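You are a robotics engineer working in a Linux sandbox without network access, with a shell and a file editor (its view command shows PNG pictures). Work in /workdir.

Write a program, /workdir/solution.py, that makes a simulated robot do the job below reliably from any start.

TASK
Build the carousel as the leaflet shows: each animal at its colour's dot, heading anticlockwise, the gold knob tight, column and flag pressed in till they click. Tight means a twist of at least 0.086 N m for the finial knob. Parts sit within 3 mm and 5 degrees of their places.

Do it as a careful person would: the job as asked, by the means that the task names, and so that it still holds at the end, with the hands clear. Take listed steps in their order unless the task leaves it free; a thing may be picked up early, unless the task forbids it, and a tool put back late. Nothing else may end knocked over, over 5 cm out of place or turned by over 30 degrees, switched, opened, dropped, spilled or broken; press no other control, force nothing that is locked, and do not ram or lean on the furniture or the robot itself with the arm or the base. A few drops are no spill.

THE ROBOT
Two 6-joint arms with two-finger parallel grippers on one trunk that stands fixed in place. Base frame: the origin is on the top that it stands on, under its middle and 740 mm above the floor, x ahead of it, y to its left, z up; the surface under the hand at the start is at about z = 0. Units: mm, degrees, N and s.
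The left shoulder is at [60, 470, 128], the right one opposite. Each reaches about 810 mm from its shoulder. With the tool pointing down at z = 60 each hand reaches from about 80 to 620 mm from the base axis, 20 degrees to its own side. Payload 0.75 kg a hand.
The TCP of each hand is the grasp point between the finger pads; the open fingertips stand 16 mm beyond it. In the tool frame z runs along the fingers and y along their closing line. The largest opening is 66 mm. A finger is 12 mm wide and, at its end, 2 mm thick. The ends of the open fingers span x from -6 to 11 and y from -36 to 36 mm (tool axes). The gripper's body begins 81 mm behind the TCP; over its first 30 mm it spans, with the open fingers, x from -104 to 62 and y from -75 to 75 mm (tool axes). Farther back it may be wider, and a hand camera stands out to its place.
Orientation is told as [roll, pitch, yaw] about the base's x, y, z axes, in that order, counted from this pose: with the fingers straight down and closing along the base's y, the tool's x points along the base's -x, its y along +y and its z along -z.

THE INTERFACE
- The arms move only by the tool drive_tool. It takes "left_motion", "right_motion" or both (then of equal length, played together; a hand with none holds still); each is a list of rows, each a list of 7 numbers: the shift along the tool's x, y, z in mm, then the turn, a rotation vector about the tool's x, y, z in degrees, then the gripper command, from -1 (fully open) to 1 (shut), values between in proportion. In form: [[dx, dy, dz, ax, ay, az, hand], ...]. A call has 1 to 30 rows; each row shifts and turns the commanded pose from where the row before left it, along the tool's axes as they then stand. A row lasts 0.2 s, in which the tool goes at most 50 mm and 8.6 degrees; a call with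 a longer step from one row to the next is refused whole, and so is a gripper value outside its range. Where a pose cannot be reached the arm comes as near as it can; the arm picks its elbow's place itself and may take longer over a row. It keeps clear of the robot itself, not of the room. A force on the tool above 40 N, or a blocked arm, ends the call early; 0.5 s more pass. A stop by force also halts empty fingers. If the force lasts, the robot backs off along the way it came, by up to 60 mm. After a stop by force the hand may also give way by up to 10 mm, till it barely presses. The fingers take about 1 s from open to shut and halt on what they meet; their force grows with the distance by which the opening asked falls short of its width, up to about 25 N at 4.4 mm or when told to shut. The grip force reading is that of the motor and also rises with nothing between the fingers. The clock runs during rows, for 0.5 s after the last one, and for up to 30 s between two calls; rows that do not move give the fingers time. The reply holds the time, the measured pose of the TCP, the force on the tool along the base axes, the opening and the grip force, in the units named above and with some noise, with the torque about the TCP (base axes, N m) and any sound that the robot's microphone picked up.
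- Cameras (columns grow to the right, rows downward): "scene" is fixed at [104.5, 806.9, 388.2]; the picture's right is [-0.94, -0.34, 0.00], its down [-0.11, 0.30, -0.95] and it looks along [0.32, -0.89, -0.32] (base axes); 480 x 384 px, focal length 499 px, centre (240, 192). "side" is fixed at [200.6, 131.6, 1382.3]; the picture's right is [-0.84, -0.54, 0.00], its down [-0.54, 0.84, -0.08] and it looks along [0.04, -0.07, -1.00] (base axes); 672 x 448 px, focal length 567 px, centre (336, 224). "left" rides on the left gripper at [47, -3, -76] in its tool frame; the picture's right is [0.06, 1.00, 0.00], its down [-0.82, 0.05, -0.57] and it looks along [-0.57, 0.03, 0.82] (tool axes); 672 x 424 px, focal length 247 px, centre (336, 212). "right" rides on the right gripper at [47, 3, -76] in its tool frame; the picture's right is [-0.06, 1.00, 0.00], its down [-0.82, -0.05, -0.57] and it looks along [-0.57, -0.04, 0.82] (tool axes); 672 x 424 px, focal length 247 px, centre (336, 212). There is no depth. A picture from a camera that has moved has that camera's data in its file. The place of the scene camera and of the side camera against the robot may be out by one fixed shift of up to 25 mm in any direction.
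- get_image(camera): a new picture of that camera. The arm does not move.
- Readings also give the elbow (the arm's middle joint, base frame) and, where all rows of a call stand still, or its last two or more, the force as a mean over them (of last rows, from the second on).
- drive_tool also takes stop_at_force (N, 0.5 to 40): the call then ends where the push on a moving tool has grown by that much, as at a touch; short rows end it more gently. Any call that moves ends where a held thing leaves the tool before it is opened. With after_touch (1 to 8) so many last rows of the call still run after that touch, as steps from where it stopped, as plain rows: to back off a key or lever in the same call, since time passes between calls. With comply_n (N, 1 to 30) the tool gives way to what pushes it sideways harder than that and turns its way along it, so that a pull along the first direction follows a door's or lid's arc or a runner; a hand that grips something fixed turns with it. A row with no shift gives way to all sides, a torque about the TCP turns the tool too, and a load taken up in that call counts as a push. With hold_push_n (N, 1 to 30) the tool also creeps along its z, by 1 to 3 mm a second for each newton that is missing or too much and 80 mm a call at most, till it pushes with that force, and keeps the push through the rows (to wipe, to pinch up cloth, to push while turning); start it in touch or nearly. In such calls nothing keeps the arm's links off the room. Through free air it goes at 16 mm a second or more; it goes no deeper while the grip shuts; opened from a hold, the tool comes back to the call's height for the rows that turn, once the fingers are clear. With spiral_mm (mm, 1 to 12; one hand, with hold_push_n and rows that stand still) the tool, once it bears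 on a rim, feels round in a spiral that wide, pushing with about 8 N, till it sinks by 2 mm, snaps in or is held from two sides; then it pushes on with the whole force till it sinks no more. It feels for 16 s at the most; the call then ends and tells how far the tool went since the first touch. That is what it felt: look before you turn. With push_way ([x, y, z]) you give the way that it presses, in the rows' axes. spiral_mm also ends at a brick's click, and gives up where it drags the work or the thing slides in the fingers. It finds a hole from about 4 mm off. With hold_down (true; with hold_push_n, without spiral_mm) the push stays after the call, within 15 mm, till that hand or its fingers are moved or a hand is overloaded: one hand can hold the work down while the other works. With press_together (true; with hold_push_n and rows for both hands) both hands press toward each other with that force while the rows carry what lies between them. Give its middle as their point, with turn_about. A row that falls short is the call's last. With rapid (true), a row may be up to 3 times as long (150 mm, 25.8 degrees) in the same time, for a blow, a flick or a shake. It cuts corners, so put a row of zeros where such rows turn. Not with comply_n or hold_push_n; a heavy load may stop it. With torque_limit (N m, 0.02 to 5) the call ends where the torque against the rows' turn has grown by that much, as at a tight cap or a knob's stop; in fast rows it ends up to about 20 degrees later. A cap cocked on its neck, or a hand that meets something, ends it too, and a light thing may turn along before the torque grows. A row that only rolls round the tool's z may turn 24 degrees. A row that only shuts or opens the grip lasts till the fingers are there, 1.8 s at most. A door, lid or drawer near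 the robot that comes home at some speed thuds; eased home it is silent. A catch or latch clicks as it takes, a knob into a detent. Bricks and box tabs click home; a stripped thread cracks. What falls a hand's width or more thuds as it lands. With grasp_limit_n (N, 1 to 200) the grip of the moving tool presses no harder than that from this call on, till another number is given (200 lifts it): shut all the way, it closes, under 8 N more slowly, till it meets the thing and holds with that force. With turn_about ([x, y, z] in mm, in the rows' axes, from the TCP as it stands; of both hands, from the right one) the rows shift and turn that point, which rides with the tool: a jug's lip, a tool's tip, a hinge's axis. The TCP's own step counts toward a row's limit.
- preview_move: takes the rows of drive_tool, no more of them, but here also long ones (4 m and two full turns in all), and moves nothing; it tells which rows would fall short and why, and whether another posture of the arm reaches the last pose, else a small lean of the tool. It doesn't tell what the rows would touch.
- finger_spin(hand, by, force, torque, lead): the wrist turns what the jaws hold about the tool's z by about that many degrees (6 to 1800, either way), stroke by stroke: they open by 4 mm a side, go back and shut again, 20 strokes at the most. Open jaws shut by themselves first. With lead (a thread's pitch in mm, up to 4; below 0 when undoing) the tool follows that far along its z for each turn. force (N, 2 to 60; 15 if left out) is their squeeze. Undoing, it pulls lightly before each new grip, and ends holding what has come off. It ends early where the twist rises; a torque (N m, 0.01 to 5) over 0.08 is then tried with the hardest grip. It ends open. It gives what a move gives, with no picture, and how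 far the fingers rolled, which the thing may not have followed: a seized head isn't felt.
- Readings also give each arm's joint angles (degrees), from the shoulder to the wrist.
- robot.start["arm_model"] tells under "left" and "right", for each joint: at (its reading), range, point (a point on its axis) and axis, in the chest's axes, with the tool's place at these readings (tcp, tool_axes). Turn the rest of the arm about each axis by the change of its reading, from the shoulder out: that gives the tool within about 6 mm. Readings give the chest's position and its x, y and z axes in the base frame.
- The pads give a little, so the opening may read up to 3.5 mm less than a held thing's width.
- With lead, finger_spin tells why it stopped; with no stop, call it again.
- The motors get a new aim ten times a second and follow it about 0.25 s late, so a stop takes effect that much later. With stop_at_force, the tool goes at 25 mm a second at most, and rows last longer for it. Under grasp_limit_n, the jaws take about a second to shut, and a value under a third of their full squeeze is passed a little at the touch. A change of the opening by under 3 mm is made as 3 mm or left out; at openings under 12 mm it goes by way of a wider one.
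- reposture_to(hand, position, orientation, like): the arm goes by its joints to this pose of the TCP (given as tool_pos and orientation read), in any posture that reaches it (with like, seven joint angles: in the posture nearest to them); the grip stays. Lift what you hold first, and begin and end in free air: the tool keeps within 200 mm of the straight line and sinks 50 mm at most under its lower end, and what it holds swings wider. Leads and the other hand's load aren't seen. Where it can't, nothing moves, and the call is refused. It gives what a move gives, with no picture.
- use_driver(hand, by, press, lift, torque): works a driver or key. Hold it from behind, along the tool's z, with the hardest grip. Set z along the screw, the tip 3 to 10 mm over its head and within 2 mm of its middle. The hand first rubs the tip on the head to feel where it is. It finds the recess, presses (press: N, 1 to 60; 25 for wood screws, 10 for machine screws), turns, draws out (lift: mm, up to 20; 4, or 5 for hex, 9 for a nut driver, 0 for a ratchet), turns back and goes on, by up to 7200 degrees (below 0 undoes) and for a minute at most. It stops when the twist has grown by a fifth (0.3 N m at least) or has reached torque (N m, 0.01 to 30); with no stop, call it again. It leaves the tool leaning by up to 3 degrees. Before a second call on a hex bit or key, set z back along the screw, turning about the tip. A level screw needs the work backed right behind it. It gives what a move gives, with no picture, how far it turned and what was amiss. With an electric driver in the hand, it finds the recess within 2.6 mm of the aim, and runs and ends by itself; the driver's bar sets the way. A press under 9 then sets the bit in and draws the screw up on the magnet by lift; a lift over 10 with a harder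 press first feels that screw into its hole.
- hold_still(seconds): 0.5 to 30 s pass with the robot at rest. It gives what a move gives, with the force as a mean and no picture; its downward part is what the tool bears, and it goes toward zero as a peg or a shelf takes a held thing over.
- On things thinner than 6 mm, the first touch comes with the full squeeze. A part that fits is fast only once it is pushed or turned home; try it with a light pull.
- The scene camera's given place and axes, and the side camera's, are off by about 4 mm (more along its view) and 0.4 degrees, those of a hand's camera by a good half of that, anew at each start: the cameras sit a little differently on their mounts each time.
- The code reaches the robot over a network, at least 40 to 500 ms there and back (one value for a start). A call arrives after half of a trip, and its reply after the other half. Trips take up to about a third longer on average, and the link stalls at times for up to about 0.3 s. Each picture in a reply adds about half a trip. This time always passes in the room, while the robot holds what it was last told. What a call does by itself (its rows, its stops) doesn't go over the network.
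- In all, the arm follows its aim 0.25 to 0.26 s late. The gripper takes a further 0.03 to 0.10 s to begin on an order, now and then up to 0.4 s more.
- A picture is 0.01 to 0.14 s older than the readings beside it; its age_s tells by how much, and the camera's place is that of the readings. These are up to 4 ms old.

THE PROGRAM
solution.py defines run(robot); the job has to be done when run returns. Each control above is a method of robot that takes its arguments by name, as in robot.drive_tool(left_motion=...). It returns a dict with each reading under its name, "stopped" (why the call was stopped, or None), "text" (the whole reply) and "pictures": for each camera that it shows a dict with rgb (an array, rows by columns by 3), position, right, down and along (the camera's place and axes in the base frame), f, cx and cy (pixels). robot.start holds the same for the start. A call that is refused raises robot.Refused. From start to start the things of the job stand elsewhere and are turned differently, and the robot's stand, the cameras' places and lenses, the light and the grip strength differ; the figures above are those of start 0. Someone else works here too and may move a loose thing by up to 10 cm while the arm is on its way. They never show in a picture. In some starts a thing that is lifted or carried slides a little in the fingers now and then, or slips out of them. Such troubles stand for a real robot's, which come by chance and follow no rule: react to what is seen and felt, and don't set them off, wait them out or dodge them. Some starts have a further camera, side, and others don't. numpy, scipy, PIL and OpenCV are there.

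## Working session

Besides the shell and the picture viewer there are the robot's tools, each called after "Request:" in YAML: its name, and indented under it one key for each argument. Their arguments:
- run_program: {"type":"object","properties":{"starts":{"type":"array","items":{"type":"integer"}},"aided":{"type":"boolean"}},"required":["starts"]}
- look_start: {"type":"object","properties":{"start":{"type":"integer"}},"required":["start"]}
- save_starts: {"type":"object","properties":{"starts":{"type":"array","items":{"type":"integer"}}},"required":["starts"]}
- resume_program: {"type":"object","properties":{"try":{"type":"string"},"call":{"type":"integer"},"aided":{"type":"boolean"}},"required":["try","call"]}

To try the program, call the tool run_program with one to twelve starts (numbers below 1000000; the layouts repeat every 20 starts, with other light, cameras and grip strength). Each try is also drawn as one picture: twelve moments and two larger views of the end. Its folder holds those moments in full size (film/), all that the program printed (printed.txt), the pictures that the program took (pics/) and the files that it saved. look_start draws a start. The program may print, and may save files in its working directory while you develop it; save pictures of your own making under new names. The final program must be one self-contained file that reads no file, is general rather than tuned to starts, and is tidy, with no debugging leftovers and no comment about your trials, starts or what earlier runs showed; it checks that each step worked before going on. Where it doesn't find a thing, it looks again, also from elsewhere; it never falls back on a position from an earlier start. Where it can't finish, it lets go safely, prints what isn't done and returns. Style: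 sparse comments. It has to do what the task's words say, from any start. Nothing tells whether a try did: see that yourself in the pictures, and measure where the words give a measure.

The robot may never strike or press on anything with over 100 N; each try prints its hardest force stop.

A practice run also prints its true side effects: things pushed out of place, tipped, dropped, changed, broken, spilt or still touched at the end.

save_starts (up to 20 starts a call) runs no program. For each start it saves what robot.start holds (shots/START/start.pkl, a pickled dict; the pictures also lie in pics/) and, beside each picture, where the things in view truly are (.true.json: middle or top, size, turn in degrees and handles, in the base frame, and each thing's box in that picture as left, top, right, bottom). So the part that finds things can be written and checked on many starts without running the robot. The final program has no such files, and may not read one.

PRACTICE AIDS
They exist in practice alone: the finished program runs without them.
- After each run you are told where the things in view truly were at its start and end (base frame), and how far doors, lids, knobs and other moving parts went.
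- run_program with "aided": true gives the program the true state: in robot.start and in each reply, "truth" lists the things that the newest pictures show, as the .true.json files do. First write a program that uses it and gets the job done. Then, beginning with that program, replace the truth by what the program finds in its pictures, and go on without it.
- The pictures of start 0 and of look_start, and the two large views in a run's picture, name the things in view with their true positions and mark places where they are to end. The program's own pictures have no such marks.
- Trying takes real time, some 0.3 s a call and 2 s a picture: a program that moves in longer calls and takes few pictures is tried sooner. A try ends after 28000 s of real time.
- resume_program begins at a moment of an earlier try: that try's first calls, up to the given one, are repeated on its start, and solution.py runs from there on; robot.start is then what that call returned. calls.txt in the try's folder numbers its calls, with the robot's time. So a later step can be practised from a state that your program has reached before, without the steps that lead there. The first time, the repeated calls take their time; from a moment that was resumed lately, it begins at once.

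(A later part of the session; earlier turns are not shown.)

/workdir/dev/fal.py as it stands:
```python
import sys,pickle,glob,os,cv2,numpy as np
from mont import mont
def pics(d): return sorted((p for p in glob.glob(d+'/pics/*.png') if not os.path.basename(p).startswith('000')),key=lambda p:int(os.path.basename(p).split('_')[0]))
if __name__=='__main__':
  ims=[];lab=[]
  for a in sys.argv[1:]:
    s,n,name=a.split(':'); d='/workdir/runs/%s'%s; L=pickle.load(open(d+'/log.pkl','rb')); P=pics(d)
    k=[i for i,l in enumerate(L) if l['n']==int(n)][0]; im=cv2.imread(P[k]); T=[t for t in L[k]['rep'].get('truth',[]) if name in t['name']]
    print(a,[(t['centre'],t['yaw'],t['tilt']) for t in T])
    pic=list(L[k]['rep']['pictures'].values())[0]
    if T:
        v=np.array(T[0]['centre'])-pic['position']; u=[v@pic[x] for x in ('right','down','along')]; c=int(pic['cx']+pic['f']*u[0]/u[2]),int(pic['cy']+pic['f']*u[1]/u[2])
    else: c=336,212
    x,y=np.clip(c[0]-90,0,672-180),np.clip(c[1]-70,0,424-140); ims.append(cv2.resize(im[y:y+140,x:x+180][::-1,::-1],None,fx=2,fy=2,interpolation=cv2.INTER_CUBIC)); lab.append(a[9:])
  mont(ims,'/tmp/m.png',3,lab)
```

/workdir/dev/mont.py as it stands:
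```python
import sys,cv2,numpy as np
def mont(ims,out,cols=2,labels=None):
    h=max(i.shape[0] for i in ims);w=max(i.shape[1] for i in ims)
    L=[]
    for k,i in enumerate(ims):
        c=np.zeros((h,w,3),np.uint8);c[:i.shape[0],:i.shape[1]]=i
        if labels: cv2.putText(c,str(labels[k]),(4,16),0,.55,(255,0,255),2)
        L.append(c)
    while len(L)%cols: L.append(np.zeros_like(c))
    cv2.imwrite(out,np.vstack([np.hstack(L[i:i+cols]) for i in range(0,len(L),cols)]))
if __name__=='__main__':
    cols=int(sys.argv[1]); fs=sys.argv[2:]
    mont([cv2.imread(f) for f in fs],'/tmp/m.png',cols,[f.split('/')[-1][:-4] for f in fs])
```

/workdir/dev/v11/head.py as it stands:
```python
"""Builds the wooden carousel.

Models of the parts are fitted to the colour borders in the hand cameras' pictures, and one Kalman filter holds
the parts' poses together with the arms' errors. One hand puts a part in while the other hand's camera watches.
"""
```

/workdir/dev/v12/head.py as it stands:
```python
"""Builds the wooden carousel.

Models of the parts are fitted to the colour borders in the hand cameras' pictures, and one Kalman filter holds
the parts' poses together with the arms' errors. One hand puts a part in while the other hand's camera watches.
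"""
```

Request:
run_program:
  starts: [312,313,314]
  aided: true

```text
start 312: the program ran to its end; ended at 1563 s after 645 calls; force stops 0; side effects: none; picture: runs/029_start312/film.png
truly, at the start (base frame, mm): carousel plinth middle [318.0, 13.0, 20.0], turned 178.0 degrees; wooden elephant middle [264.0, 357.0, 37.0], turned -94.0 degrees; wooden tiger middle [257.0, 251.0, 37.0], turned -94.0 degrees; wooden turtle middle [329.0, 354.0, 33.0], turned -94.0 degrees; wooden tapir middle [322.0, 243.0, 36.0], turned -94.0 degrees; striped pole middle [415.0, 380.0, 63.0], turned 176.0 degrees; striped pole middle [412.0, 324.0, 63.0], turned 176.0 degrees; striped pole middle [408.0, 269.0, 63.0], turned 176.0 degrees; striped pole middle [405.0, 213.0, 63.0], turned 176.0 degrees; carousel canopy middle [347.0, -259.0, 24.0], turned -159.0 degrees; centre column middle [213.0, -183.0, 82.0], turned -79.0 degrees; finial knob middle [211.0, -265.0, 16.0], turned -169.0 degrees; pennant flag middle [237.0, -345.0, 28.0], turned -79.0 degrees; carousel parts tray middle [340.0, 301.0, 13.0], turned -94.0 degrees; carousel parts tray middle [309.0, -246.0, 10.0], turned -79.0 degrees; carousel leaflet middle [597.0, 30.0, 133.0], turned -90.0 degrees
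truly, at the end (base frame, mm): carousel plinth middle [324.0, 12.0, 20.0], turned 178.0 degrees; wooden elephant middle [322.0, 67.0, 55.0], turned 178.0 degrees; wooden tiger middle [269.0, 14.0, 55.0], turned -92.0 degrees; wooden turtle middle [324.0, -43.0, 51.0], turned -2.0 degrees; wooden tapir middle [380.0, 14.0, 54.0], turned 88.0 degrees; striped pole middle [415.0, 381.0, 63.0], turned 177.0 degrees; striped pole middle [412.0, 325.0, 63.0], turned 177.0 degrees; striped pole middle [269.0, -39.0, 81.0], turned 140.0 degrees; striped pole middle [375.0, -43.0, 81.0], turned 121.0 degrees; carousel canopy middle [347.0, -259.0, 24.0], turned -159.0 degrees; centre column middle [213.0, -183.0, 82.0], turned -79.0 degrees; finial knob middle [211.0, -265.0, 16.0], turned -169.0 degrees; pennant flag middle [237.0, -345.0, 28.0], turned -79.0 degrees; carousel parts tray middle [309.0, -246.0, 10.0], turned -79.0 degrees; carousel parts tray middle [340.0, 301.0, 13.0], turned -93.0 degrees
trouble: the turtle slipped out
trouble: the tapir slipped out
trouble: the tiger slipped out
trouble: the elephant slipped out
trouble: the pole slipped out
trouble: the pole slipped out
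not done: column, pole, pole, canopy, knob, flag

start 313: the program ran to its end; ended at 2063 s after 838 calls; force stops 0; side effects: none; picture: runs/029_start313/film.png
truly, at the start (base frame, mm): carousel plinth middle [319.0, -36.0, 20.0], turned -175.0 degrees; wooden elephant middle [258.0, 288.0, 37.0], turned -89.0 degrees; wooden tiger middle [259.0, 182.0, 37.0], turned -89.0 degrees; wooden turtle middle [323.0, 290.0, 33.0], turned -89.0 degrees; wooden tapir middle [324.0, 179.0, 36.0], turned -89.0 degrees; striped pole middle [407.0, 323.0, 63.0], turned -179.0 degrees; striped pole middle [408.0, 267.0, 63.0], turned -179.0 degrees; striped pole middle [409.0, 211.0, 63.0], turned -179.0 degrees; striped pole middle [409.0, 155.0, 63.0], turned -179.0 degrees; carousel canopy middle [360.0, -342.0, 24.0], turned -176.0 degrees; centre column middle [255.0, -231.0, 82.0], turned -96.0 degrees; finial knob middle [229.0, -308.0, 16.0], turned 174.0 degrees; pennant flag middle [231.0, -393.0, 28.0], turned -96.0 degrees; carousel parts tray middle [329.0, -318.0, 10.0], turned -96.0 degrees; carousel parts tray middle [338.0, 238.0, 13.0], turned -89.0 degrees; carousel leaflet middle [596.0, -50.0, 133.0], turned -89.0 degrees
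truly, at the end (base frame, mm): carousel plinth middle [317.0, -40.0, 20.0], turned -175.0 degrees; wooden elephant middle [258.0, 288.0, 37.0], turned -89.0 degrees; wooden tiger middle [259.0, 182.0, 37.0], turned -89.0 degrees; wooden turtle middle [323.0, 290.0, 33.0], turned -89.0 degrees; wooden tapir middle [324.0, 179.0, 36.0], turned -89.0 degrees; striped pole middle [407.0, 323.0, 63.0], turned -179.0 degrees; striped pole middle [408.0, 267.0, 63.0], turned -179.0 degrees; striped pole middle [409.0, 211.0, 63.0], turned -179.0 degrees; striped pole middle [409.0, 155.0, 63.0], turned -179.0 degrees; carousel canopy middle [316.0, -41.0, 145.0], turned -175.0 degrees; centre column middle [317.0, -40.0, 100.0], turned 96.0 degrees; finial knob middle [317.0, -40.0, 177.0], turned -131.0 degrees; pennant flag middle [322.0, -33.0, 206.0], turned 54.0 degrees; carousel parts tray middle [328.0, -319.0, 10.0], turned -96.0 degrees; carousel parts tray middle [338.0, 238.0, 13.0], turned -89.0 degrees
trouble: the column slipped out
trouble: the column is not where it was
trouble: the column is not where it was
trouble: the column is not where it was
trouble: the canopy slipped out
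trouble: the knob slipped out
trouble: the flag slipped out
not done: tiger, turtle, tapir, elephant, pole, pole, pole, pole

start 314: the program ran to its end; ended at 3541 s after 845 calls; force stops 0; side effects: none; picture: runs/029_start314/film.png
truly, at the start (base frame, mm): carousel plinth middle [349.0, 41.0, 20.0], turned 152.0 degrees; wooden elephant middle [249.0, 352.0, 37.0], turned -91.0 degrees; wooden tiger middle [248.0, 247.0, 37.0], turned -91.0 degrees; wooden turtle middle [314.0, 353.0, 33.0], turned -91.0 degrees; wooden tapir middle [313.0, 242.0, 36.0], turned -91.0 degrees; striped pole middle [399.0, 384.0, 63.0], turned 179.0 degrees; striped pole middle [399.0, 328.0, 63.0], turned 179.0 degrees; striped pole middle [398.0, 272.0, 63.0], turned 179.0 degrees; striped pole middle [397.0, 216.0, 63.0], turned 179.0 degrees; carousel canopy middle [332.0, -271.0, 24.0], turned -174.0 degrees; centre column middle [224.0, -162.0, 82.0], turned -94.0 degrees; finial knob middle [200.0, -241.0, 16.0], turned 176.0 degrees; pennant flag middle [204.0, -325.0, 28.0], turned -94.0 degrees; carousel parts tray middle [299.0, -248.0, 10.0], turned -94.0 degrees; carousel parts tray middle [328.0, 301.0, 13.0], turned -91.0 degrees; carousel leaflet middle [589.0, -1.0, 133.0], turned -88.0 degrees
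truly, at the end (base frame, mm): carousel plinth middle [350.0, 42.0, 20.0], turned 153.0 degrees; wooden elephant middle [372.0, 93.0, 55.0], turned 152.0 degrees; wooden tiger middle [302.0, 67.0, 55.0], turned -118.0 degrees; wooden turtle middle [327.0, -8.0, 51.0], turned -27.0 degrees; wooden tapir middle [371.0, 147.0, 28.0], turned -20.0 degrees; striped pole middle [399.0, 384.0, 63.0], turned 179.0 degrees; striped pole middle [398.0, 328.0, 63.0], turned 179.0 degrees; striped pole middle [422.0, 65.0, 81.0], turned 149.0 degrees; striped pole middle [373.0, -29.0, 81.0], turned 51.0 degrees; carousel canopy middle [340.0, -271.0, 24.0], turned -175.0 degrees; centre column middle [232.0, -162.0, 82.0], turned -95.0 degrees; finial knob middle [208.0, -240.0, 16.0], turned 175.0 degrees; pennant flag middle [211.0, -325.0, 28.0], turned -95.0 degrees; carousel parts tray middle [328.0, 301.0, 13.0], turned -91.0 degrees; carousel parts tray middle [308.0, -248.0, 10.0], turned -95.0 degrees
trouble: the tapir slipped out
trouble: the tapir is not where it was
trouble: neither hand can bring the tapir to its place
trouble: the tapir is not between the fingers
trouble: the tapir is not in sight
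trouble: the right arm finds no way
trouble: the right arm finds no way
trouble: the turtle slipped out
trouble: the elephant slipped out
trouble: the pole slipped out
trouble: the pole slipped out
trouble: neither hand can bring the pole to its place
trouble: neither hand can bring the pole to its place
not done: column, tapir, pole, pole, canopy, knob, flag
```

```bash
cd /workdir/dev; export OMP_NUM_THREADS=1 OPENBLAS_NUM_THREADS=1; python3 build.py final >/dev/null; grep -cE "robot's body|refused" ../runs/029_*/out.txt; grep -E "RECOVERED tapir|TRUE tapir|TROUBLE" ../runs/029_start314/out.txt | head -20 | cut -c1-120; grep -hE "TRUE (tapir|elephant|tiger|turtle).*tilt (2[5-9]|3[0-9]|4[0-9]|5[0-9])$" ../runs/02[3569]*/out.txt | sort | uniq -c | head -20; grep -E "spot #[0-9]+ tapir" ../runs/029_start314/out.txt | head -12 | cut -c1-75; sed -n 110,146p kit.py
```

```text
../runs/029_start312/out.txt:0
../runs/029_start313/out.txt:0
../runs/029_start314/out.txt:4
TROUBLE the tapir slipped out
RECOVERED tapir True [ 158.11 -179.95   48.09] yaw 86 tilt 8 t=602
   TRUE tapir [371.0, 146.0, 27.0] yaw -21.0 tilt 141
TROUBLE the tapir is not where it was
RECOVERED tapir True [302.14 -44.73  27.29] yaw -52 tilt 70 t=1019
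   TRUE tapir [371.0, 146.0, 27.0] yaw -21.0 tilt 141
TROUBLE neither hand can bring the tapir to its place
RECOVERED tapir True [ 442.89 -237.07   15.92] yaw -126 tilt 86 t=1604
   TRUE tapir [371.0, 146.0, 27.0] yaw -21.0 tilt 141
TROUBLE the tapir is not between the fingers
RECOVERED tapir True [  98.33 -547.41   35.67] yaw -11 tilt 149 t=2313
   TRUE tapir [371.0, 146.0, 27.0] yaw -21.0 tilt 141
TROUBLE the tapir is not in sight
TROUBLE the right arm finds no way
TROUBLE the right arm finds no way
TROUBLE the turtle slipped out
TROUBLE the elephant slipped out
TROUBLE the pole slipped out
TROUBLE the pole slipped out
TROUBLE neither hand can bring the pole to its place
      6    TRUE elephant [288.0, 350.0, 34.0] yaw -94.0 tilt 35
      6    TRUE elephant [369.0, 122.0, 29.0] yaw -4.0 tilt 39
      3    TRUE tapir [341.0, 120.0, 28.0] yaw -18.0 tilt 39
     spot #15 tapir True [308.75 244.98  35.03] yaw -91 tilt 0 [(81, 0.99),
     spot #53 tapir False [336.75 123.26 117.7 ] yaw -30 tilt 20 [(114, 0.4
     spot #53 tapir True [505.93  -5.51  36.87] yaw -35 tilt 63 [(118, 0.49
     spot #55 tapir False [505.91  -5.48  36.86] yaw -35 tilt 63 [(106, 0.3
     spot #55 tapir False [505.91  -5.48  36.86] yaw -35 tilt 63 [(124, 0.2
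     spot #57 tapir False [505.91  -5.48  36.86] yaw -35 tilt 63 [(119, 0.1
     spot #57 tapir False [505.91  -5.48  36.86] yaw -35 tilt 63 [(138, 0.1
     spot #59 tapir False [505.91  -5.48  36.86] yaw -35 tilt 63 [(75, 0.32
     spot #59 tapir True [507.12  21.58  31.35] yaw 156 tilt 9 [(116, 0.5),
     spot #61 tapir False [507.08  21.6   31.34] yaw 156 tilt 9 [(143, 0.24
     spot #61 tapir False [507.08  21.6   31.34] yaw 156 tilt 9 [(129, 0.25
     spot #63 tapir False [507.08  21.6   31.34] yaw 156 tilt 9 [(73, 0.33)
    by_height = [Grip(behind(leaning((-4, 0, back / 2), heading + swing, 90), 16) @ pose(R=rz(roll)), back, 2.5, False)
                 for heading, roll in itertools.product((-90, 90), repeat=2) for swing in range(-40, 41, 20)]
    return Kind(pieces, 360, twins=[180], holder=rails, depth=18.0, upright=ways,
                falls=(Y_UP, Y_DOWN, ON_RUMP, ON_NOSE, ON_BACK), side=ways + by_ends + from_below + by_tab + by_height)


def tiger():
    return animal(ORANGE, [bar(-11.2, 45.2, 7.9, 45.2, 9.0), oval(17.6, 54.3, 10.0, 8.9), oval(13.7, 64.0, 3.0),
                           bar(-17.8, 47.4, -25.3, 54.6, 2.5), bar(-25.1, 53.9, -25.2, 64.0, 2.5)],
                  BLACK, [rect(-13.3, -10.6, 44.0, 52.8) + [7 * k, 0] for k in range(3)])


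def elephant():
    return animal(BLUE, [oval(-3.1, 46.5, 18.6, 14.8), oval(14.7, 54.4, 10.9, 10.9), bar(23.2, 52.0, 26.9, 33.8, 3.4)],
                  PALE, [oval(8.8, 52.6, 6.0, 9.1)])


def turtle():
    spots = [oval(-13.9 + 11 * k, 37.4, 4.4) for k in range(3)] + [oval(-7.9 + 10 * k, 48.3, 4.4) for k in range(2)]
    return animal(GREEN, [oval(-2.9, 28.7, 21.9, 28.4)[:17], oval(23.0, 45.3, 6.8, 5.4),
                          bar(13.3, 31.7, 22.1, 43.2, 3.3)], MOSS, spots)


def tapir():
    return animal(BLACK, [oval(-3.4, 46.7, 19.4, 13.4), oval(16.7, 48.1, 9.5, 7.1), bar(22.5, 47.6, 27.3, 41.2, 2.9),
                          oval(12.5, 59.8, 2.8, 4.3)],
                  WHITE, [oval(-9.3, 48.7, 11.9, 10.1)])


STRIPES = 26.9 + 15.1 * np.arange(-1, 6)
END_FOR_END = pose(UP * (STRIPES[0] + STRIPES[-1]), UPSIDE_DOWN)
ASLANT = 45, 55, 70, 90, -45, -55, -70, -90


def pole():
    pieces = ([Cone(5, 5, 0, 112, WHITE), Cone(5, 2.2, 112, 118, WHITE)]
              + [Cone(5.05, 5.05, z - 3.5, z + 3.5, RED) for z in STRIPES[1:-1]])
```

```bash
cd /workdir/dev; export OMP_NUM_THREADS=1 OPENBLAS_NUM_THREADS=1; grep -E "robot's body|refused" ../runs/029_start314/out.txt | cut -c1-170; grep -E "^ +(see|spot) #[0-9]+ . ?elephant|spot #[0-9]+ elephant" ../runs/025_start308/out.txt | awk '{print $2}' | uniq | tail -12 | tr '\n' ' '; grep -E "spot #[0-9]+ tapir" ../runs/026_start312/out.txt | awk '{print $2}' | uniq | head -6 | tr '\n' ' '; python3 fal.py 029_start314:53:tapir 029_start314:55:tapir 029_start314:57:tapir 026_start312:$(grep -E "spot #[0-9]+ tapir" ../runs/026_start312/out.txt | awk '{print substr($2,2)}' | uniq | sed -n 2p):tapir 026_start312:$(grep -E "spot #[0-9]+ tapir" ../runs/026_start312/out.txt | awk '{print substr($2,2)}' | uniq | sed -n 3p):tapir 025_start308:$(grep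 -E "spot #[0-9]+ elephant" ../runs/025_start308/out.txt | awk '{print substr($2,2)}' | uniq | sed -n 3p):elephant
```

```text
   #317 ["right hand out of reach, approached as far as the arm can: row 17 (row 17: the arm would meet the robot's body; short by 4.0 mm and 2.0 degrees)"]
   #320 ["right hand out of reach, approached as far as the arm can: row 19 (row 19: the arm would meet the robot's body; short by 4.0 mm and 2.0 degrees)"]
   #322 ["right hand out of reach, approached as far as the arm can: row 2 (row 2: the arm would meet the robot's body; short by 6.0 mm and 2.0 degrees)"]
   #324 ["right hand out of reach, approached as far as the arm can: row 19 (row 19: the arm would meet the robot's body; short by 7.0 mm and 3.0 degrees)"]
#317 #337 #339 #341 #343 #345 #347 #470 #472 #474 #476 #596 #15 #181 #185 #187 #189 #191 029_start314:53:tapir [([371.0, 146.0, 27.0], -21.0, 141)]
029_start314:55:tapir [([371.0, 146.0, 27.0], -21.0, 141)]
029_start314:57:tapir [([371.0, 146.0, 27.0], -21.0, 141)]
026_start312:181:tapir [([341.0, 120.0, 28.0], -18.0, 39)]
026_start312:185:tapir [([341.0, 120.0, 28.0], -18.0, 39)]
025_start308:239:elephant [([369.0, 122.0, 29.0], -4.0, 39)]
```

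View /tmp/m.png

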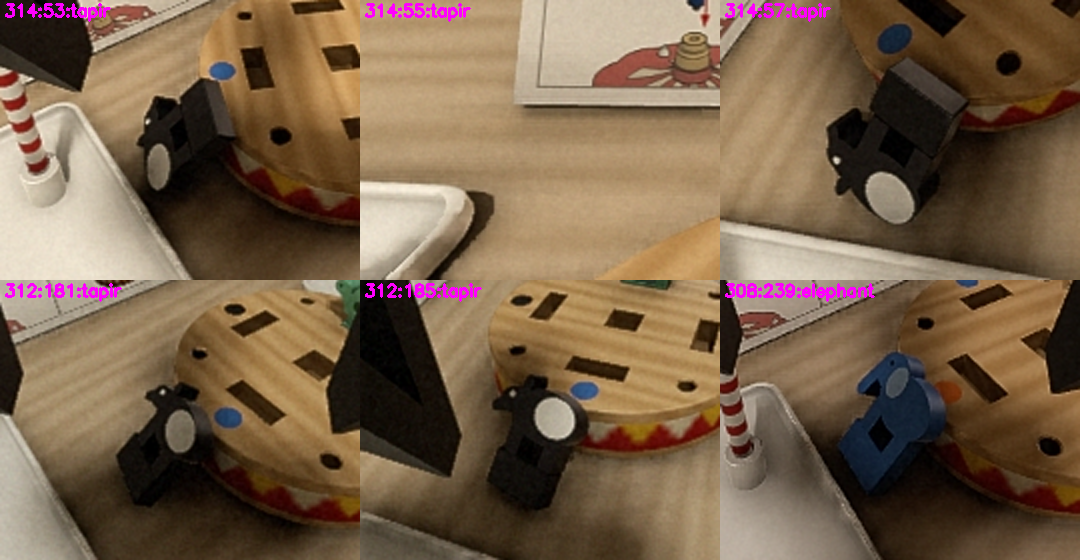

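```bash
cd /workdir/dev; python3 build.py final; diff v11/solution_027.py ../solution.py; md5sum ../solution.py v12/solution_new.py; grep -nE "#" ../solution.py | grep -v "# -----" | head; grep -nE "open\(|import " ../solution.py | grep -vE "hand\.open|self\.open|def open"
```

```text
used once: ['run', '__len__']
idle in paint_at {'X'}
long: [] lines 2408 leftovers []
500,501c500,501
<     return Kind(pieces, 360, step=24, holder=[Cone(8, 8, 0, 7, BAND)], stands=False, depth=low, rise=18,
<                 upright=by_stick, falls=(Y_UP, Y_DOWN), side=by_collar)
---
>     return Kind(pieces, 360, twins=range(30, 360, 30), step=24, holder=[Cone(8, 8, 0, 7, BAND)], stands=False,
>                 depth=low, rise=18, upright=by_stick, falls=(Y_UP, Y_DOWN), side=by_collar)
1337,1338c1337,1339
<     for twin in () if thing.built else thing.kind.twins:
<         turned = fitted(rig, view, thing, fit.T @ twin, doubt)
---
>     if thing.kind.twins and not thing.built and not (holder and thing.spins):
>         turned, twin = max(((fitted(rig, view, thing, fit.T @ twin, doubt), twin) for twin in thing.kind.twins),
>                            key=lambda option: option[0].merit)
1673,1676c1674,1678
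< def seek(rig, view, part, centre, fallen, decoys):
<     rests = [part.kind.standing()] + [part.kind.lying()] * (fallen and bool(part.kind.falls))
<     regions = [(way, centre * [1, 1, 0] + 2 * UP, 180) for way in rests]
<     if fallen and part.T[2, 3] > 12:
---
> def fallen_regions(rig, part, ground):
>     """Where and how a part may have come to rest: on the table, where it was let go, or on the deck."""
>     rests = [part.kind.standing()] + [part.kind.lying()] * bool(part.kind.falls)
>     regions = [(way, ground, 180) for way in rests]
>     if part.T[2, 3] > 12:
1678c1680
<     if fallen and norm(rig.plinth.T[:2, 3] - centre[:2]) < 240:
---
>     if norm(rig.plinth.T[:2, 3] - ground[:2]) < 240:
1680,1681c1682,1690
<     if spot(rig, view, part, regions, FALLEN if fallen else MOVED, decoys=decoys):
<         away = np.r_[unit((part.middle - view.node.T[:3, 3]) * [1, 1, fallen]), 0, 0, 0]
---
>     return regions
> 
> 
> def seek(rig, view, part, centre, fallen, decoys):
>     """A part that may have fallen counts as standing straight only on a very good match."""
>     ground = centre * [1, 1, 0] + 2 * UP
>     stands = spot(rig, view, part, [(part.kind.standing(), ground, 180)], MOVED, 0.7 if fallen else 0.45, decoys)
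>     if stands or fallen and spot(rig, view, part, fallen_regions(rig, part, ground), FALLEN, decoys=decoys):
>         away = np.r_[unit((part.middle - view.node.T[:3, 3]) * [1, 1, not stands]), 0, 0, 0]
1683c1692
<         part.play, part.views = (LYING, 0) if fallen else (STANDING, 1)
---
>         part.play, part.views = STANDING if stands else LYING, int(not fallen)
2336c2345
<             if part.done or troubles > 17:
---
>             if part.done or troubles > 23:
65897df59a29028013e5990214317381  ../solution.py
65897df59a29028013e5990214317381  v12/solution_new.py
6:import contextlib
7:import functools
8:import itertools
10:import cv2
11:import numpy as np
12:from scipy.sparse.csgraph import dijkstra
13:from scipy.spatial import ConvexHull, cKDTree
14:from scipy.spatial.transform import Rotation
```

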